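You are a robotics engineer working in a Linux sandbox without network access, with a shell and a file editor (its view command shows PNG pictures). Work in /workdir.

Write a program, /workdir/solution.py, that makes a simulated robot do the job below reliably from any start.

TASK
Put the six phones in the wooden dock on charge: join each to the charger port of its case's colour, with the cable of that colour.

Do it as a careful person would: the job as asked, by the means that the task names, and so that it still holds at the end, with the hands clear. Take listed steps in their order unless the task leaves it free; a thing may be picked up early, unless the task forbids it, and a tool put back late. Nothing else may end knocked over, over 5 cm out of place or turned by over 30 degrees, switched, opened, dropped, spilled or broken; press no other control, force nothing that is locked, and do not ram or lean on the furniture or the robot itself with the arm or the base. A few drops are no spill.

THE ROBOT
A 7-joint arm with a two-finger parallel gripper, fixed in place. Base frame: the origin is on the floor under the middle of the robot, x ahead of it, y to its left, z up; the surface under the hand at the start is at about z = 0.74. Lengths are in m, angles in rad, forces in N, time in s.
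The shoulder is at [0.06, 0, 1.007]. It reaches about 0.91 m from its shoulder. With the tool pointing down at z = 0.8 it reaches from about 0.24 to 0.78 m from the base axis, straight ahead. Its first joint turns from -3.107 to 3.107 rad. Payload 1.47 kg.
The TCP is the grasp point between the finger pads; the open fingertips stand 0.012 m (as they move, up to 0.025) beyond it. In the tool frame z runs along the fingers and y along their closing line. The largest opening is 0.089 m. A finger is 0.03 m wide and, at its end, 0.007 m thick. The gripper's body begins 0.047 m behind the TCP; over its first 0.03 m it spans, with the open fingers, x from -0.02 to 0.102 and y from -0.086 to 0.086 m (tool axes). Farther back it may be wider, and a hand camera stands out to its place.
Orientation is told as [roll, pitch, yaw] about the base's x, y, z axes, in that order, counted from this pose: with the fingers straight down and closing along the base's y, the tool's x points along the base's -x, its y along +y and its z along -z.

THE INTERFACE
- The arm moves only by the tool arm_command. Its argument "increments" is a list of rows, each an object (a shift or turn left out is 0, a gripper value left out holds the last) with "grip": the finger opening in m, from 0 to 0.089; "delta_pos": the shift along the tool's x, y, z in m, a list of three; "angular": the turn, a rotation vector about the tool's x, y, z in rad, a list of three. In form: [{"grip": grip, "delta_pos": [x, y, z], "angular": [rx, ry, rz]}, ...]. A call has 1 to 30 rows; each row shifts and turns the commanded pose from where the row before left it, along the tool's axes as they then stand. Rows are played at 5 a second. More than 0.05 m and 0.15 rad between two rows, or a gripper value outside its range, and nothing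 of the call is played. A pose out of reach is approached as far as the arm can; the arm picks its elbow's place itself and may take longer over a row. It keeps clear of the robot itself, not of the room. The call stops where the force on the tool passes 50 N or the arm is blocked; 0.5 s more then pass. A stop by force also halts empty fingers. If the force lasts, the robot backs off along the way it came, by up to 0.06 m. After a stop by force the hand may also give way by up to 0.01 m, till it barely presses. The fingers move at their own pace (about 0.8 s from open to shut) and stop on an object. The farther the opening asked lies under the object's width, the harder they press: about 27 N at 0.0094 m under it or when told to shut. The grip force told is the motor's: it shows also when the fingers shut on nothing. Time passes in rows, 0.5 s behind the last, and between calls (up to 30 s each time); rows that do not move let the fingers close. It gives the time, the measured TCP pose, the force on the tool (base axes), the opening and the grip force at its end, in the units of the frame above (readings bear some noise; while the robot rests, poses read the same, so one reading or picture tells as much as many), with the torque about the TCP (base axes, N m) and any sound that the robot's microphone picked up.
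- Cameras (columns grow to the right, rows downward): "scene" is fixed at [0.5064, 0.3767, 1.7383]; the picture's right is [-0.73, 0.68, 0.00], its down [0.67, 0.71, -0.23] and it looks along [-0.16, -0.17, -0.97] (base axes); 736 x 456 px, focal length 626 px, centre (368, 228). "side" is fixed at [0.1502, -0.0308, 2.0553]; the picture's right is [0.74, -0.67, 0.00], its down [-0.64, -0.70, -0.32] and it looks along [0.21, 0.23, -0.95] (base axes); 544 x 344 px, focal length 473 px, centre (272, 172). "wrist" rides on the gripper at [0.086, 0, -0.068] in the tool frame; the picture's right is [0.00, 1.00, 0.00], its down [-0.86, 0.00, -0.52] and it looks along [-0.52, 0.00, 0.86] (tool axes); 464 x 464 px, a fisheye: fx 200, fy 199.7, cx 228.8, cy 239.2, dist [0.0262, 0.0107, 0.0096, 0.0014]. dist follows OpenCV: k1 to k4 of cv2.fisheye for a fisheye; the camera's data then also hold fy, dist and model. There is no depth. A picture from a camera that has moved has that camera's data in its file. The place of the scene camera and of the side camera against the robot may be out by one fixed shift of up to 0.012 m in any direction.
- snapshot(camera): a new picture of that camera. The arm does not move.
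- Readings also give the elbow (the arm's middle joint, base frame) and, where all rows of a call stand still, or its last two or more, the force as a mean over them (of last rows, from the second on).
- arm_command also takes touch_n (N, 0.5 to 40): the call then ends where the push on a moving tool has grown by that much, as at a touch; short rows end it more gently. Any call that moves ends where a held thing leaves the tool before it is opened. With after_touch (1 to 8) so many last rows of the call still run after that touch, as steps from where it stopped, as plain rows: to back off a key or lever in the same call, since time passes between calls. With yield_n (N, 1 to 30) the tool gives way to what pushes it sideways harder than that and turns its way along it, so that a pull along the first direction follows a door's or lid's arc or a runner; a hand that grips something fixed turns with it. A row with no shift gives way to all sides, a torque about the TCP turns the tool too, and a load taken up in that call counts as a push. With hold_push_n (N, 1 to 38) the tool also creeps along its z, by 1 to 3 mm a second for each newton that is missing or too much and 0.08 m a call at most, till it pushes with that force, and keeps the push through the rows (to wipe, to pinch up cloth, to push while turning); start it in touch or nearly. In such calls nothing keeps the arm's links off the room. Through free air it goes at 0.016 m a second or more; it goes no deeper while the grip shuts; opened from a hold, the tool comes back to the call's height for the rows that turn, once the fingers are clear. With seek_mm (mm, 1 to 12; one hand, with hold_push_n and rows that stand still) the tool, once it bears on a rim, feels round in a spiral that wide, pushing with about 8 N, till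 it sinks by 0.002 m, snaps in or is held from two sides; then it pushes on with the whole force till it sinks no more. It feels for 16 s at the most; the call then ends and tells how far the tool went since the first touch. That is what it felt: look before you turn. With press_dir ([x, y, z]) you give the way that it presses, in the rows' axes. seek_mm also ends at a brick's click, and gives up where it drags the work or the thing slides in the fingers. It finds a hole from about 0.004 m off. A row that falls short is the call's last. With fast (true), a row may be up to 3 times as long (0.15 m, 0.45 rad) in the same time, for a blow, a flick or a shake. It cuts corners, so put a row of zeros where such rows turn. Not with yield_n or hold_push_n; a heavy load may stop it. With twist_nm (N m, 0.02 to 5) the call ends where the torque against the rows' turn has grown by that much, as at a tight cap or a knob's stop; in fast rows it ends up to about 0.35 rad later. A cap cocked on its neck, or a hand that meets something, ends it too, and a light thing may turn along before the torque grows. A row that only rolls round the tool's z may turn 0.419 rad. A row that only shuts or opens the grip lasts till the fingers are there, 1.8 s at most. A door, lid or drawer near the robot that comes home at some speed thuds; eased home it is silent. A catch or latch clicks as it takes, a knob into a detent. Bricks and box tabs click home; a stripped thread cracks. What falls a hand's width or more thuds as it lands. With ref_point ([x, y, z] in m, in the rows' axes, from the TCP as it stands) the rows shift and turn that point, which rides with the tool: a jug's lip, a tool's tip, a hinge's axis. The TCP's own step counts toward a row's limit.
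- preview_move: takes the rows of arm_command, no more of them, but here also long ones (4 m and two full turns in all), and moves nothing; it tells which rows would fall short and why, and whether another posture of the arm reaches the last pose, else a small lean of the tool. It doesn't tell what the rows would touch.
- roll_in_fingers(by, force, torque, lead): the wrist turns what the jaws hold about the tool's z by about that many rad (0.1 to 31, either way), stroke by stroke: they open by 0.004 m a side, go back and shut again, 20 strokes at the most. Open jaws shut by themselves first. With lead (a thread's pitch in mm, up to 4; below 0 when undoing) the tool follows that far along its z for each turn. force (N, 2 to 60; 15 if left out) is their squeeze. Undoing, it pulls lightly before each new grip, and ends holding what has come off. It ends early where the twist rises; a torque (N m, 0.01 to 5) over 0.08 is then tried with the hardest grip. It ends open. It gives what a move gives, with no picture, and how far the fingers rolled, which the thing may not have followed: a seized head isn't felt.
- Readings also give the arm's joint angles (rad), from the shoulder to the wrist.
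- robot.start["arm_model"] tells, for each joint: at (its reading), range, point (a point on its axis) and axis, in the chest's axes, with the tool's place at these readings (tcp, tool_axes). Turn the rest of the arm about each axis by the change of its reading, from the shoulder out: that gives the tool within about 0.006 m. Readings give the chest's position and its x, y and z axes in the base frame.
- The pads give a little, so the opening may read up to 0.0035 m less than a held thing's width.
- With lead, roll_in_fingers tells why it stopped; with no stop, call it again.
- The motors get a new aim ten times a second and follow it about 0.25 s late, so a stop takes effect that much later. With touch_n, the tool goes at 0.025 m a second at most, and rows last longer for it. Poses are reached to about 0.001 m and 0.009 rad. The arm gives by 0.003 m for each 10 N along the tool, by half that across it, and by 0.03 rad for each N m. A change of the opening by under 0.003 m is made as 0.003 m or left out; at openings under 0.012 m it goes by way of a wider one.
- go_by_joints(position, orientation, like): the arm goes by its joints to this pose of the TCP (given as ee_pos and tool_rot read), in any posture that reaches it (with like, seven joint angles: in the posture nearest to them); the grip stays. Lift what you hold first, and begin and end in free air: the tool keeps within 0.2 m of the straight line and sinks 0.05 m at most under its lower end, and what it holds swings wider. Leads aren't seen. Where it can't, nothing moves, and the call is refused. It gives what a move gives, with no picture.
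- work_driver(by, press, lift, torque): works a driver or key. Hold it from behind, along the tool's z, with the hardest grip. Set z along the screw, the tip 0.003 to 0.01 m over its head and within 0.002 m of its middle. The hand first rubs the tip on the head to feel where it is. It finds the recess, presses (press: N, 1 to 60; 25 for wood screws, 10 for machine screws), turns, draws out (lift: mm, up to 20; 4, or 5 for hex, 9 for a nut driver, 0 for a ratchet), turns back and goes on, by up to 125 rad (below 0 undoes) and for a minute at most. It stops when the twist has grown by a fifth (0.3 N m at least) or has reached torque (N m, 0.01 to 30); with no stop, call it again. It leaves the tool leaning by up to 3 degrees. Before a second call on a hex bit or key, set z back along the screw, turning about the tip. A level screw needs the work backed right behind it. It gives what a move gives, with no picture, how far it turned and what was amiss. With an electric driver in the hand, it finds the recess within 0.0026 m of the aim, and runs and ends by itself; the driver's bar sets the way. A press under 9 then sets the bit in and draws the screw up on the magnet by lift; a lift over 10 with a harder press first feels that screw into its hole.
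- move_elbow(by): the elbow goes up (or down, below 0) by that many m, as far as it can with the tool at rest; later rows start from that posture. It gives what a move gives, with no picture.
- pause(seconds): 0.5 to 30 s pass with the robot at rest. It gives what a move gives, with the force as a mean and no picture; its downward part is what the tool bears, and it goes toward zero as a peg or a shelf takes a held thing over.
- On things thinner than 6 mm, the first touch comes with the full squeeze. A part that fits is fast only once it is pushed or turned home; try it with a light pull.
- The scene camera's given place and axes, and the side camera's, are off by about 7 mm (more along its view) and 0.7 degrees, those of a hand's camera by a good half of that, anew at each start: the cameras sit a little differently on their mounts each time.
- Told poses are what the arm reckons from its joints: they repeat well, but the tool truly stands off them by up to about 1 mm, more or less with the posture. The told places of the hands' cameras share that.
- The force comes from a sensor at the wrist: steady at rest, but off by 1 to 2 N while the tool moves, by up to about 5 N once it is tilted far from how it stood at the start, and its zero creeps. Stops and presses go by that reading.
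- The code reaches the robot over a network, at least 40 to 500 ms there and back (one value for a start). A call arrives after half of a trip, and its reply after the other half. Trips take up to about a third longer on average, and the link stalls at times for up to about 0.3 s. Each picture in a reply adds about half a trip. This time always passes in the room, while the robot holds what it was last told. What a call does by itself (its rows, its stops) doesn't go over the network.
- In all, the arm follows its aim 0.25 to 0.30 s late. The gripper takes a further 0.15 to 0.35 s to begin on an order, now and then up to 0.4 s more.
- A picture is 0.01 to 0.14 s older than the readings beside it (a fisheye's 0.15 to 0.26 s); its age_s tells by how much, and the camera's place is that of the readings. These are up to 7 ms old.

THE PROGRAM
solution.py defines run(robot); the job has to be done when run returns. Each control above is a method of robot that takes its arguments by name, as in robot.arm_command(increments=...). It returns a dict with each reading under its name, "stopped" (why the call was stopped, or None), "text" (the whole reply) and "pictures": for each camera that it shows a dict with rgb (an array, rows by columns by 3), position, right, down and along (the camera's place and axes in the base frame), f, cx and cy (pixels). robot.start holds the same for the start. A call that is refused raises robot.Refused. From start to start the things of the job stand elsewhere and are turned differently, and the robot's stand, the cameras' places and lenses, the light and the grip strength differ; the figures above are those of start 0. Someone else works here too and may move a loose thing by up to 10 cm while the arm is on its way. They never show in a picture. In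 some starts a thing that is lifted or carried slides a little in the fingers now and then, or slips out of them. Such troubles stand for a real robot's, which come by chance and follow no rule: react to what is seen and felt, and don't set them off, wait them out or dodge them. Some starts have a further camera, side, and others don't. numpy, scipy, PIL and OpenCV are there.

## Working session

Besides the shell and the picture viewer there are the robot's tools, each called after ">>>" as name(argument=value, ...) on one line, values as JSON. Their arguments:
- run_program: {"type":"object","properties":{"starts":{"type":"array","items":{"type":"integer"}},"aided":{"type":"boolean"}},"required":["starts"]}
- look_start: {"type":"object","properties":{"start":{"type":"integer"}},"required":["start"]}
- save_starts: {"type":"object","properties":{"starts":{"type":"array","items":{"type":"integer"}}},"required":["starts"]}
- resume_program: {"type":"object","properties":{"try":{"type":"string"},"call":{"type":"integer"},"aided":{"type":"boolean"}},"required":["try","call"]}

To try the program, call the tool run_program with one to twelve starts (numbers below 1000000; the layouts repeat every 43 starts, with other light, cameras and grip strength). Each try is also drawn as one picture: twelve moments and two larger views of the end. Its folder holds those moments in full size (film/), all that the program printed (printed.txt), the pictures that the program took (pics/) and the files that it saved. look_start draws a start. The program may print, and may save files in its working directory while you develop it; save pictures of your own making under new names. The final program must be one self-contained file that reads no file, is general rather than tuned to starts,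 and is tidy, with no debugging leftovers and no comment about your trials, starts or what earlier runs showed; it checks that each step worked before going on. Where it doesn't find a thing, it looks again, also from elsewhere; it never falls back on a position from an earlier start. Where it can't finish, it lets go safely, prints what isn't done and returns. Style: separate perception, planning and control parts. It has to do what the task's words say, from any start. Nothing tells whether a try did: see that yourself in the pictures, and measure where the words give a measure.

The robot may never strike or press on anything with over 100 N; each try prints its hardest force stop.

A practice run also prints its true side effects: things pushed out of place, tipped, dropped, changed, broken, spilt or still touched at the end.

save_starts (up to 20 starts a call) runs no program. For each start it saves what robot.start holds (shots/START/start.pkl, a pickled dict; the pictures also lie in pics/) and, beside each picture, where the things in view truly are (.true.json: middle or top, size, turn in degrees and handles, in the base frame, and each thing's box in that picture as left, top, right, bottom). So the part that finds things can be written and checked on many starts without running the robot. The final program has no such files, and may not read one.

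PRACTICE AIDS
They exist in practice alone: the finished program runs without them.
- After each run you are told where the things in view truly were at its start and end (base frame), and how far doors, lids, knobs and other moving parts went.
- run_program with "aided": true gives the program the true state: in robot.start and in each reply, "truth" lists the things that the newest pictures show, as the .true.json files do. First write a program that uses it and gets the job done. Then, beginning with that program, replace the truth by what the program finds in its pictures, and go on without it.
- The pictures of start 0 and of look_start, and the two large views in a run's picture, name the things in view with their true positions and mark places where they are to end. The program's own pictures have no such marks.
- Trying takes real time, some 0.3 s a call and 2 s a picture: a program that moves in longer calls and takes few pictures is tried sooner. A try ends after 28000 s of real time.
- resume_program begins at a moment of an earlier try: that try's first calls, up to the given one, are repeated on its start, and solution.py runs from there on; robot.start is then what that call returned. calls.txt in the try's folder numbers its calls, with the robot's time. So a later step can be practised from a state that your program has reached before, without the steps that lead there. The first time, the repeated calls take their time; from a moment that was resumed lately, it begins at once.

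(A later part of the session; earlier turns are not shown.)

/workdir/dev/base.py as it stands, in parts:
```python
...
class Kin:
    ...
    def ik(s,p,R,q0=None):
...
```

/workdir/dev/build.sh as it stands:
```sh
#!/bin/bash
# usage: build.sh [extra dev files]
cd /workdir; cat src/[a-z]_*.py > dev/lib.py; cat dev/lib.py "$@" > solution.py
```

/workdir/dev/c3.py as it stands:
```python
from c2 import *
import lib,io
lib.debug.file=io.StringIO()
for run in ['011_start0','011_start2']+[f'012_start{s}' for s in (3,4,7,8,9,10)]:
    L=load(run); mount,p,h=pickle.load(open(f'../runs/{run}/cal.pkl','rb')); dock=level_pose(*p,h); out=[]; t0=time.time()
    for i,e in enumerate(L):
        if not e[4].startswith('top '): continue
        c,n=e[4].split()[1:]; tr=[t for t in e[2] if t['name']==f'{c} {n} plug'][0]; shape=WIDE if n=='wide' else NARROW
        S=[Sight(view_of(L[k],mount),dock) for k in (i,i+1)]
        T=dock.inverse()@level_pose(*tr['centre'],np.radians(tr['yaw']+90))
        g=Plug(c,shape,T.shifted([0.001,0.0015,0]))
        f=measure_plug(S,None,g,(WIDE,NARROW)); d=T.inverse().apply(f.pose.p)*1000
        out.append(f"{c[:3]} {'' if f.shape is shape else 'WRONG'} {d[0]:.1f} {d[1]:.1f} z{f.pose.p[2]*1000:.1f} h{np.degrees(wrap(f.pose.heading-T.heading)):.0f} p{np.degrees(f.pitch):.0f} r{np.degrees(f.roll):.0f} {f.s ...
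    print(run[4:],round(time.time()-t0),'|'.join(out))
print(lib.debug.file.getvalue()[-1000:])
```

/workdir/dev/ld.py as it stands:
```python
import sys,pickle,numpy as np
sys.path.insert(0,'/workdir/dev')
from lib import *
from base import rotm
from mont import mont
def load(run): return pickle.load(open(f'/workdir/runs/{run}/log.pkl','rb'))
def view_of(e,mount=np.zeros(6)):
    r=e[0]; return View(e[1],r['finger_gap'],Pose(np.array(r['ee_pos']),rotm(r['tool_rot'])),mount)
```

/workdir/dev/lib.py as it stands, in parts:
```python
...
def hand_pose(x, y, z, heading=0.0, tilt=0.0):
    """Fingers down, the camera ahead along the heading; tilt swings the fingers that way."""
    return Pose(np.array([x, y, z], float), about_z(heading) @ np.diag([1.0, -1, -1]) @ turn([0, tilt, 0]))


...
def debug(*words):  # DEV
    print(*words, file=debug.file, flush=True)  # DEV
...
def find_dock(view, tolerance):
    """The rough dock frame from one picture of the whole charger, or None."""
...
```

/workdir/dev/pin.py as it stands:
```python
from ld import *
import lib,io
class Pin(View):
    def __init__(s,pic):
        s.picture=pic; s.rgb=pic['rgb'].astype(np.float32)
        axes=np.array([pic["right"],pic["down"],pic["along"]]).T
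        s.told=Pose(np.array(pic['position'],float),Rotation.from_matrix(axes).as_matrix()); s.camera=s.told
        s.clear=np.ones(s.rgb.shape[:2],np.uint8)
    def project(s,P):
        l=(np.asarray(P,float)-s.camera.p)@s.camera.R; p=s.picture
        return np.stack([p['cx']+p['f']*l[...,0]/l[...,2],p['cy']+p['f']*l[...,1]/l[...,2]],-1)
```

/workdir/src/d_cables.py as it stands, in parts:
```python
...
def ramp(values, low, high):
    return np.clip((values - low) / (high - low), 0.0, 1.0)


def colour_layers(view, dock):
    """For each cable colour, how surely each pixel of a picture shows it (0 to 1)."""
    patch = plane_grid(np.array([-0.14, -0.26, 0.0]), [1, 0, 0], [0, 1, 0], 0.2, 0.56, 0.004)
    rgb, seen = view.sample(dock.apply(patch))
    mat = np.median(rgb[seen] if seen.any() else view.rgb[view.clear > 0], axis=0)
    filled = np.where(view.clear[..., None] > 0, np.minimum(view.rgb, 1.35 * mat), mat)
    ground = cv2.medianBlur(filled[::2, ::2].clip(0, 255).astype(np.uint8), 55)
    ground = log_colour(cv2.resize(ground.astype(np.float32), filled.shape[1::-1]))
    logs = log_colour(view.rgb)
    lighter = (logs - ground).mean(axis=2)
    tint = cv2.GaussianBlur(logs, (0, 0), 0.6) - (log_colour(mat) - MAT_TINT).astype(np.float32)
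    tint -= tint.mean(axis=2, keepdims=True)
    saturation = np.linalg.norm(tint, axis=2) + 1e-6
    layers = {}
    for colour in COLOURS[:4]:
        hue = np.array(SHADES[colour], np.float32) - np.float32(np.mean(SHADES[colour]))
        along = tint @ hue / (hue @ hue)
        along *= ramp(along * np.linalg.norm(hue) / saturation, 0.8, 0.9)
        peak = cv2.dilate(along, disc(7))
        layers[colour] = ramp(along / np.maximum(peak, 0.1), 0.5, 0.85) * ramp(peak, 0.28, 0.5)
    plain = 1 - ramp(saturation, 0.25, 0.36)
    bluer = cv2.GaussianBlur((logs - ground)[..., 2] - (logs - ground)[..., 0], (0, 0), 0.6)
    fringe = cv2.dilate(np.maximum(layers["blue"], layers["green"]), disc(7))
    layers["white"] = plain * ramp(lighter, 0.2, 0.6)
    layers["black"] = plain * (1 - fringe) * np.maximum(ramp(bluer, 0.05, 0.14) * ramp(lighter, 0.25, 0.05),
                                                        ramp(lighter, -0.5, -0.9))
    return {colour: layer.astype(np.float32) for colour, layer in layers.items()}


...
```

View /workdir/tmp/m.png

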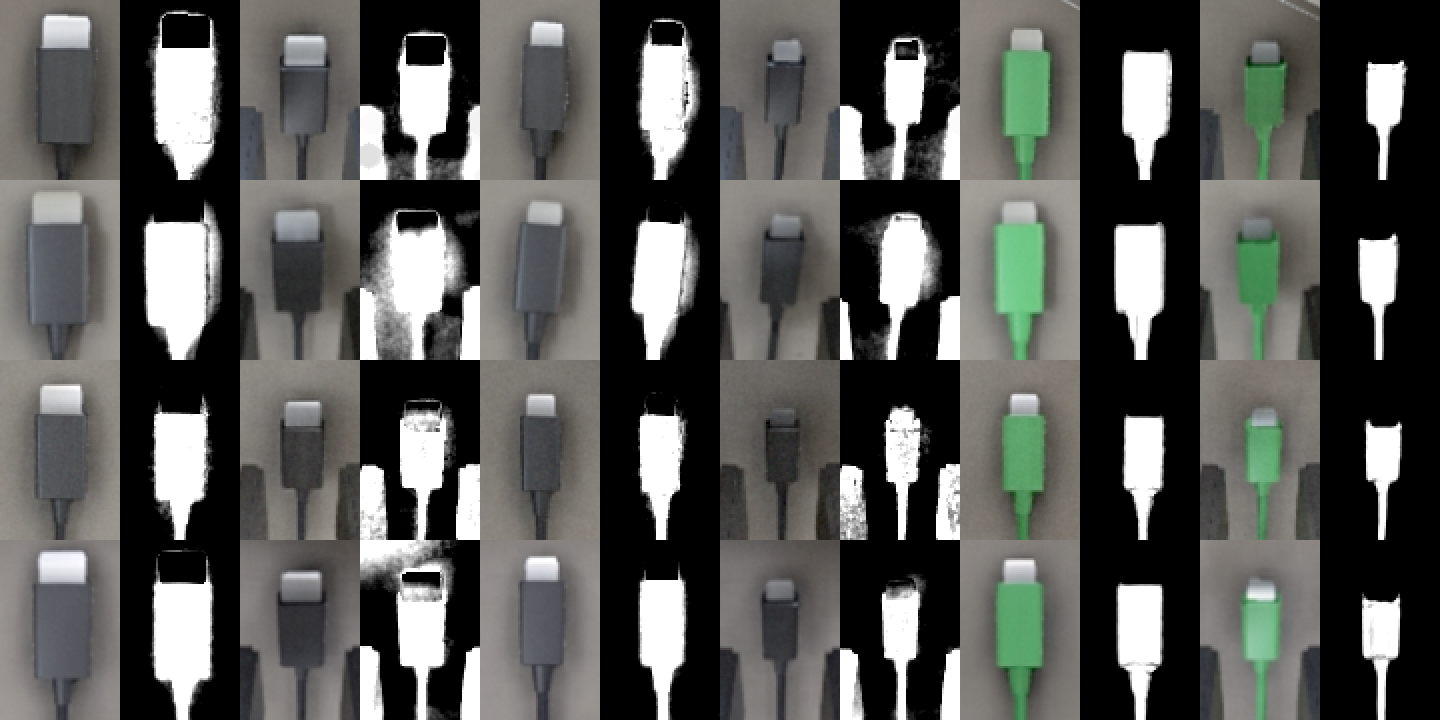

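```bash
cd /workdir; python3 - <<'EOF'
s=open('src/d_cables.py').read()
a=s.index('    layers["black"] ='); b=s.index('    return {colour: layer.astype')
s=s[:a]+'''    layers["black"] = plain * (1 - fringe) * ramp(bluer - 0.04 * lighter, 0.07, 0.17) * ramp(lighter, 0.25, 0.05)
'''+s[b:]
open('src/d_cables.py','w').write(s)
EOF
bash dev/build.sh; cd dev; python3 c3.py | head -8 | cut -c1-100;  python3 - <<'EOF'
from pin import *
from base import Kin
lib.debug.file=io.StringIO()
for s in range(43):
    st=pickle.load(open(f'../shots/{s}/start.pkl','rb'))
    for cam in ('scene','side'):
        if cam not in st['pictures']: continue
        v=Pin(st['pictures'][cam]); d=find_dock(v,0.5)
        if d: break
    k=Kin(st); P=k.point+k.o
    if d is None: print(s,'none',P[1].round(3)); continue
    def reach(x,y,z,t):
        T=d@hand_pose(x,y,z,0,t); w=T.p-T.R[:,2]*Lw; return np.linalg.norm(w-sh)
    sh=np.array([P[0][0],P[0][1],P[1][2]]); Lw=(k.tcp+k.o-P[5])@k.R[:,2]
    print(s,d.p[:2].round(2),round(d.heading,2),sh.round(3),'Lw %.3f'%Lw,np.round([np.linalg.norm(P[3]-P[1]),np.linalg.norm(P[5]-P[3])],3),'phone %.3f high %.3f tilt.3 %.3f red %.3f'%(reach(0.016,-0.495,0.078,0),reach(0.006,-0.468,0.285,0),reach(0.006,-0.468,0.295,0.3),reach(0.006,-0.018,0.285,0)),np.round(st['ee_pos'],2))
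EOF
```

```text
start0 9 bla  -1.0 -1.0 z4.2 h-1 p0 r-0 0.98|bla  0.6 -0.6 z2.9 h-1 p0 r0 0.97|whi  -1.0 0.0 z4.6 h0
start2 10 bla  -1.4 1.3 z4.5 h0 p-0 r5 0.96|bla  0.4 0.5 z1.8 h0 p2 r-0 0.97|whi  -1.2 0.9 z3.6 h0 p
start3 9 bla  0.6 -0.9 z6.0 h-2 p12 r-0 0.96|bla  1.9 -1.7 z3.1 h-1 p2 r0 0.95|whi  0.3 0.7 z4.5 h0 
start4 8 bla  -2.5 -0.2 z0.1 h-1 p1 r51 0.90|bla  -0.4 0.2 z6.6 h-1 p3 r66 0.86|whi  -1.5 -0.6 z3.9 
start7 9 bla  -1.5 -0.4 z2.9 h-0 p-0 r0 0.98|bla  -0.5 0.2 z3.2 h-0 p0 r4 0.98|whi  -1.3 0.3 z5.1 h-
start8 12 bla  -0.6 -0.8 z2.6 h0 p-0 r-4 0.97|bla  2.2 -0.4 z5.6 h-0 p-0 r63 0.97|whi  0.8 -0.0 z4.2
start9 11 bla  -1.8 0.9 z5.7 h0 p-3 r-4 0.95|bla  0.5 1.1 z3.2 h-0 p-0 r-3 0.97|whi  -1.5 0.5 z4.3 h
start10 9 bla  -1.0 1.9 z4.6 h-1 p-2 r0 0.98|bla  1.2 1.3 z4.0 h0 p-0 r2 0.98|whi  1.0 1.8 z4.0 h1 p
0 [0.38 0.52] 0.79 [0.06  0.    1.007] Lw 0.247 [0.298 0.351] phone 0.707 high 0.732 tilt.3 0.673 red 0.665 [0.11 0.38 1.06]
1 [0.52 0.12] -0.01 [0.06  0.    1.007] Lw 0.247 [0.298 0.351] phone 0.611 high 0.641 tilt.3 0.589 red 0.549 [0.4  0.23 1.07]
2 [0.33 0.56] 0.8 [0.06  0.    1.007] Lw 0.247 [0.298 0.351] phone 0.677 high 0.705 tilt.3 0.645 red 0.677 [0.24 0.4  1.05]
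3 [0.44 0.46] 0.79 [0.06  0.    1.007] Lw 0.247 [0.298 0.351] phone 0.753 high 0.774 tilt.3 0.719 red 0.659 [0.26 0.37 1.02]
4 [0.43 0.53] 0.79 [ 0.06  -0.     1.007] Lw 0.247 [0.298 0.351] phone 0.756 high 0.778 tilt.3 0.719 red 0.699 [0.31 0.37 1.  ]
5 [0.42 0.53] 0.79 [ 0.06  -0.     1.007] Lw 0.247 [0.298 0.351] phone 0.755 high 0.777 tilt.3 0.718 red 0.695 [0.1  0.36 1.09]
6 [0.37 0.6 ] 0.79 [0.06  0.    1.007] Lw 0.247 [0.298 0.351] phone 0.719 high 0.746 tilt.3 0.683 red 0.722 [0.39 0.34 1.01]
7 [0.52 0.17] -0.0 [0.06  0.    1.007] Lw 0.247 [0.298 0.351] phone 0.583 high 0.617 tilt.3 0.563 red 0.560 [0.37 0.14 1.1 ]
8 [0.4 0.5] 0.79 [0.06  0.    1.007] Lw 0.247 [0.298 0.351] phone 0.727 high 0.750 tilt.3 0.693 red 0.662 [0.41 0.03 1.09]
9 none [0.06  0.    1.007]
10 [0.46 0.5 ] 0.77 [0.06  0.    1.007] Lw 0.247 [0.298 0.351] phone 0.776 high 0.796 tilt.3 0.738 red 0.696 [ 0.51 -0.01  1.03]
11 [0.39 0.58] 0.79 [0.06  0.    1.007] Lw 0.247 [0.298 0.351] phone 0.736 high 0.761 tilt.3 0.699 red 0.717 [0.14 0.48 1.05]
12 [0.36 0.47] 0.78 [ 0.06  -0.     1.007] Lw 0.247 [0.298 0.351] phone 0.677 high 0.703 tilt.3 0.648 red 0.617 [0.25 0.28 1.03]
13 [0.53 0.13] 0.01 [ 0.06  -0.     1.007] Lw 0.247 [0.298 0.351] phone 0.614 high 0.644 tilt.3 0.592 red 0.551 [ 0.46 -0.05  1.09]
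14 [0.58 0.12] 0.0 [0.06  0.    1.007] Lw 0.247 [0.298 0.351] phone 0.660 high 0.687 tilt.3 0.632 red 0.599 [ 0.45 -0.29  1.02]
15 [0.36 0.45] 0.79 [ 0.06  -0.     1.007] Lw 0.247 [0.298 0.351] phone 0.676 high 0.702 tilt.3 0.648 red 0.603 [ 0.46 -0.07  1.07]
16 [0.32 0.58] 0.79 [0.06  0.    1.007] Lw 0.247 [0.298 0.351] phone 0.676 high 0.705 tilt.3 0.643 red 0.689 [0.47 0.25 1.09]
17 [0.34 0.64] 0.79 [0.06  0.    1.007] Lw 0.247 [0.298 0.351] phone 0.717 high 0.745 tilt.3 0.681 red 0.750 [0.31 0.33 1.  ]
18 [0.53 0.17] -0.01 [0.06  0.    1.007] Lw 0.247 [0.298 0.351] phone 0.583 high 0.617 tilt.3 0.562 red 0.564 [0.45 0.28 1.02]
19 [0.35 0.53] 0.78 [0.06  0.    1.007] Lw 0.247 [0.298 0.351] phone 0.682 high 0.710 tilt.3 0.650 red 0.665 [0.38 0.05 1.09]
20 none [0.06  0.    1.007]
21 [0.25 0.56] 0.79 [0.06  0.    1.007] Lw 0.247 [0.298 0.351] phone 0.598 high 0.634 tilt.3 0.573 red 0.647 [0.45 0.09 1.02]
22 [0.33 0.57] 0.78 [0.06  0.    1.007] Lw 0.247 [0.298 0.351] phone 0.675 high 0.705 tilt.3 0.643 red 0.687 [0.44 0.31 1.01]
23 [0.44 0.52] 0.81 [ 0.06  -0.     1.007] Lw 0.247 [0.298 0.351] phone 0.770 high 0.791 tilt.3 0.733 red 0.697 [0.36 0.14 1.05]
24 [0.4  0.49] 0.79 [0.06  0.    1.007] Lw 0.247 [0.298 0.351] phone 0.718 high 0.741 tilt.3 0.684 red 0.652 [ 0.5  -0.01  1.05]
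25 none [ 0.06  -0.     1.007]
26 [0.39 0.43] 0.78 [0.06  0.    1.007] Lw 0.247 [0.298 0.351] phone 0.702 high 0.726 tilt.3 0.672 red 0.607 [ 0.49 -0.2   0.99]
27 [0.31 0.48] 0.79 [0.06  0.    1.007] Lw 0.247 [0.298 0.351] phone 0.628 high 0.658 tilt.3 0.601 red 0.603 [0.28 0.34 1.03]
28 [0.4  0.42] 0.79 [0.06  0.    1.007] Lw 0.247 [0.298 0.351] phone 0.708 high 0.731 tilt.3 0.678 red 0.608 [ 0.46 -0.05  1.01]
29 [0.35 0.47] 0.78 [0.06  0.    1.007] Lw 0.247 [0.298 0.351] phone 0.666 high 0.693 tilt.3 0.637 red 0.614 [0.4  0.16 1.  ]
30 [0.29 0.54] 0.78 [0.06  0.    1.007] Lw 0.247 [0.298 0.351] phone 0.624 high 0.657 tilt.3 0.597 red 0.643 [ 0.46 -0.05  1.09]
31 [0.34 0.63] 0.77 [0.06  0.    1.007] Lw 0.247 [0.298 0.351] phone 0.704 high 0.733 tilt.3 0.669 red 0.740 [0.37 0.38 1.06]
32 [0.52 0.06] 0.02 [0.06  0.    1.007] Lw 0.247 [0.298 0.351] phone 0.658 high 0.683 tilt.3 0.635 red 0.540 [ 0.46 -0.06  1.01]
33 [0.39 0.5 ] 0.79 [ 0.06  -0.     1.007] Lw 0.247 [0.298 0.351] phone 0.718 high 0.742 tilt.3 0.684 red 0.661 [0.26 0.33 1.07]
34 [0.39 0.58] 0.79 [0.06  0.    1.007] Lw 0.247 [0.298 0.351] phone 0.734 high 0.759 tilt.3 0.698 red 0.716 [0.46 0.03 1.06]
35 [0.31 0.53] 0.78 [0.06  0.    1.007] Lw 0.247 [0.298 0.351] phone 0.645 high 0.675 tilt.3 0.616 red 0.641 [0.41 0.3  1.09]
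36 [0.43 0.52] 0.79 [ 0.06  -0.     1.007] Lw 0.247 [0.298 0.351] phone 0.754 high 0.776 tilt.3 0.717 red 0.695 [ 0.45 -0.1   1.02]
37 none [0.06  0.    1.007]
38 none [0.06  0.    1.007]
39 [0.28 0.62] 0.79 [0.06  0.    1.007] Lw 0.247 [0.298 0.351] phone 0.648 high 0.681 tilt.3 0.617 red 0.706 [0.05 0.48 1.07]
40 [0.39 0.49] 0.79 [ 0.06  -0.     1.007] Lw 0.247 [0.298 0.351] phone 0.707 high 0.731 tilt.3 0.674 red 0.647 [0.46 0.06 1.01]
41 [0.33 0.49] 0.79 [0.06  0.    1.007] Lw 0.247 [0.298 0.351] phone 0.651 high 0.680 tilt.3 0.623 red 0.617 [0.22 0.42 1.05]
42 [0.52 0.1 ] -0.01 [ 0.06  -0.     1.007] Lw 0.247 [0.298 0.351] phone 0.617 high 0.646 tilt.3 0.595 red 0.541 [0.42 0.07 1.03]
```

```bash
cd /workdir/dev; python3 - <<'EOF'
from pin import *
from base import Kin
np.set_printoptions(linewidth=200,precision=3,suppress=True)
st=pickle.load(open('../shots/10/start.pkl','rb')); k=Kin(st)
print(k.range.T); print(k.point+k.o); print(k.axis); print(k.tcp+k.o)
for z in (0.766,0.818,0.9,1.025):
  out=[]
  for t in (0,0.1,0.2,0.3,0.45):
    lo,hi=0.5,1.0
    for _ in range(9):
        m=(lo+hi)/2; T=hand_pose(m,0,z,0,t); q,e=k.ik(T.p,T.R)
        if e<0.001: lo=m
        else: hi=m
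    out.append(round(lo,3))
  print(z,out)
EOF
grep -h -E "short|reach" ../runs/012_start*/log.txt | cut -c1-300 | head; grep -B1 -A1 -h "^move\[0.7" ../runs/012_start10/log.txt | cut -c1-200 | head -12
```

```text
[[-3.054 -2.025 -3.054 -0.052 -3.054 -1.658 -3.054]
 [ 3.054  2.059  3.054  3.159  3.054  3.107  3.054]]
[[ 0.06   0.     1.007]
 [ 0.06   0.     1.007]
 [ 0.054 -0.165  1.249]
 [ 0.104 -0.153  1.259]
 [ 0.438 -0.045  1.28 ]
 [ 0.438 -0.045  1.28 ]
 [ 0.507 -0.013  1.183]]
[[ 0.     0.     1.   ]
 [-0.999  0.036  0.   ]
 [-0.02  -0.564  0.826]
 [-0.292  0.793  0.535]
 [ 0.901  0.416 -0.125]
 [-0.419  0.908 -0.001]
 [ 0.001 -0.001 -1.   ]]
[ 0.507 -0.013  1.034]
0.766 [0.785, 0.81, 0.833, 0.854, 0.883]
0.818 [0.783, 0.808, 0.832, 0.854, 0.885]
0.9 [0.771, 0.796, 0.822, 0.847, 0.88]
1.025 [0.729, 0.757, 0.785, 0.812, 0.852]
[0.442, 0.555, 0.037, 1.7, -0.026, 0.885, -2.189]
move[0.7116 0.1398 0.825 ] t14.1 p[0.7117, 0.1392, 0.8253] r[0.002, -0.002, -0.466] F[0.1, 0.0, 0.4] g0.0305 gf0.1 
[0.199, 0.829, 0.017, 1.236, -0.014, 1.075, -2.457]
--
[1.173, 0.747, -0.859, 1.682, 0.649, 1.019, 1.216]
move[0.7046 0.1469 0.825 ] t29.8 p[0.704, 0.1461, 0.8249] r[-0.001, 0.0, 2.017] F[0.1, 0.0, 0.2] g0.0305 gf0.1 
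[0.693, 0.962, -0.768, 1.246, 0.663, 1.183, 1.026]
```

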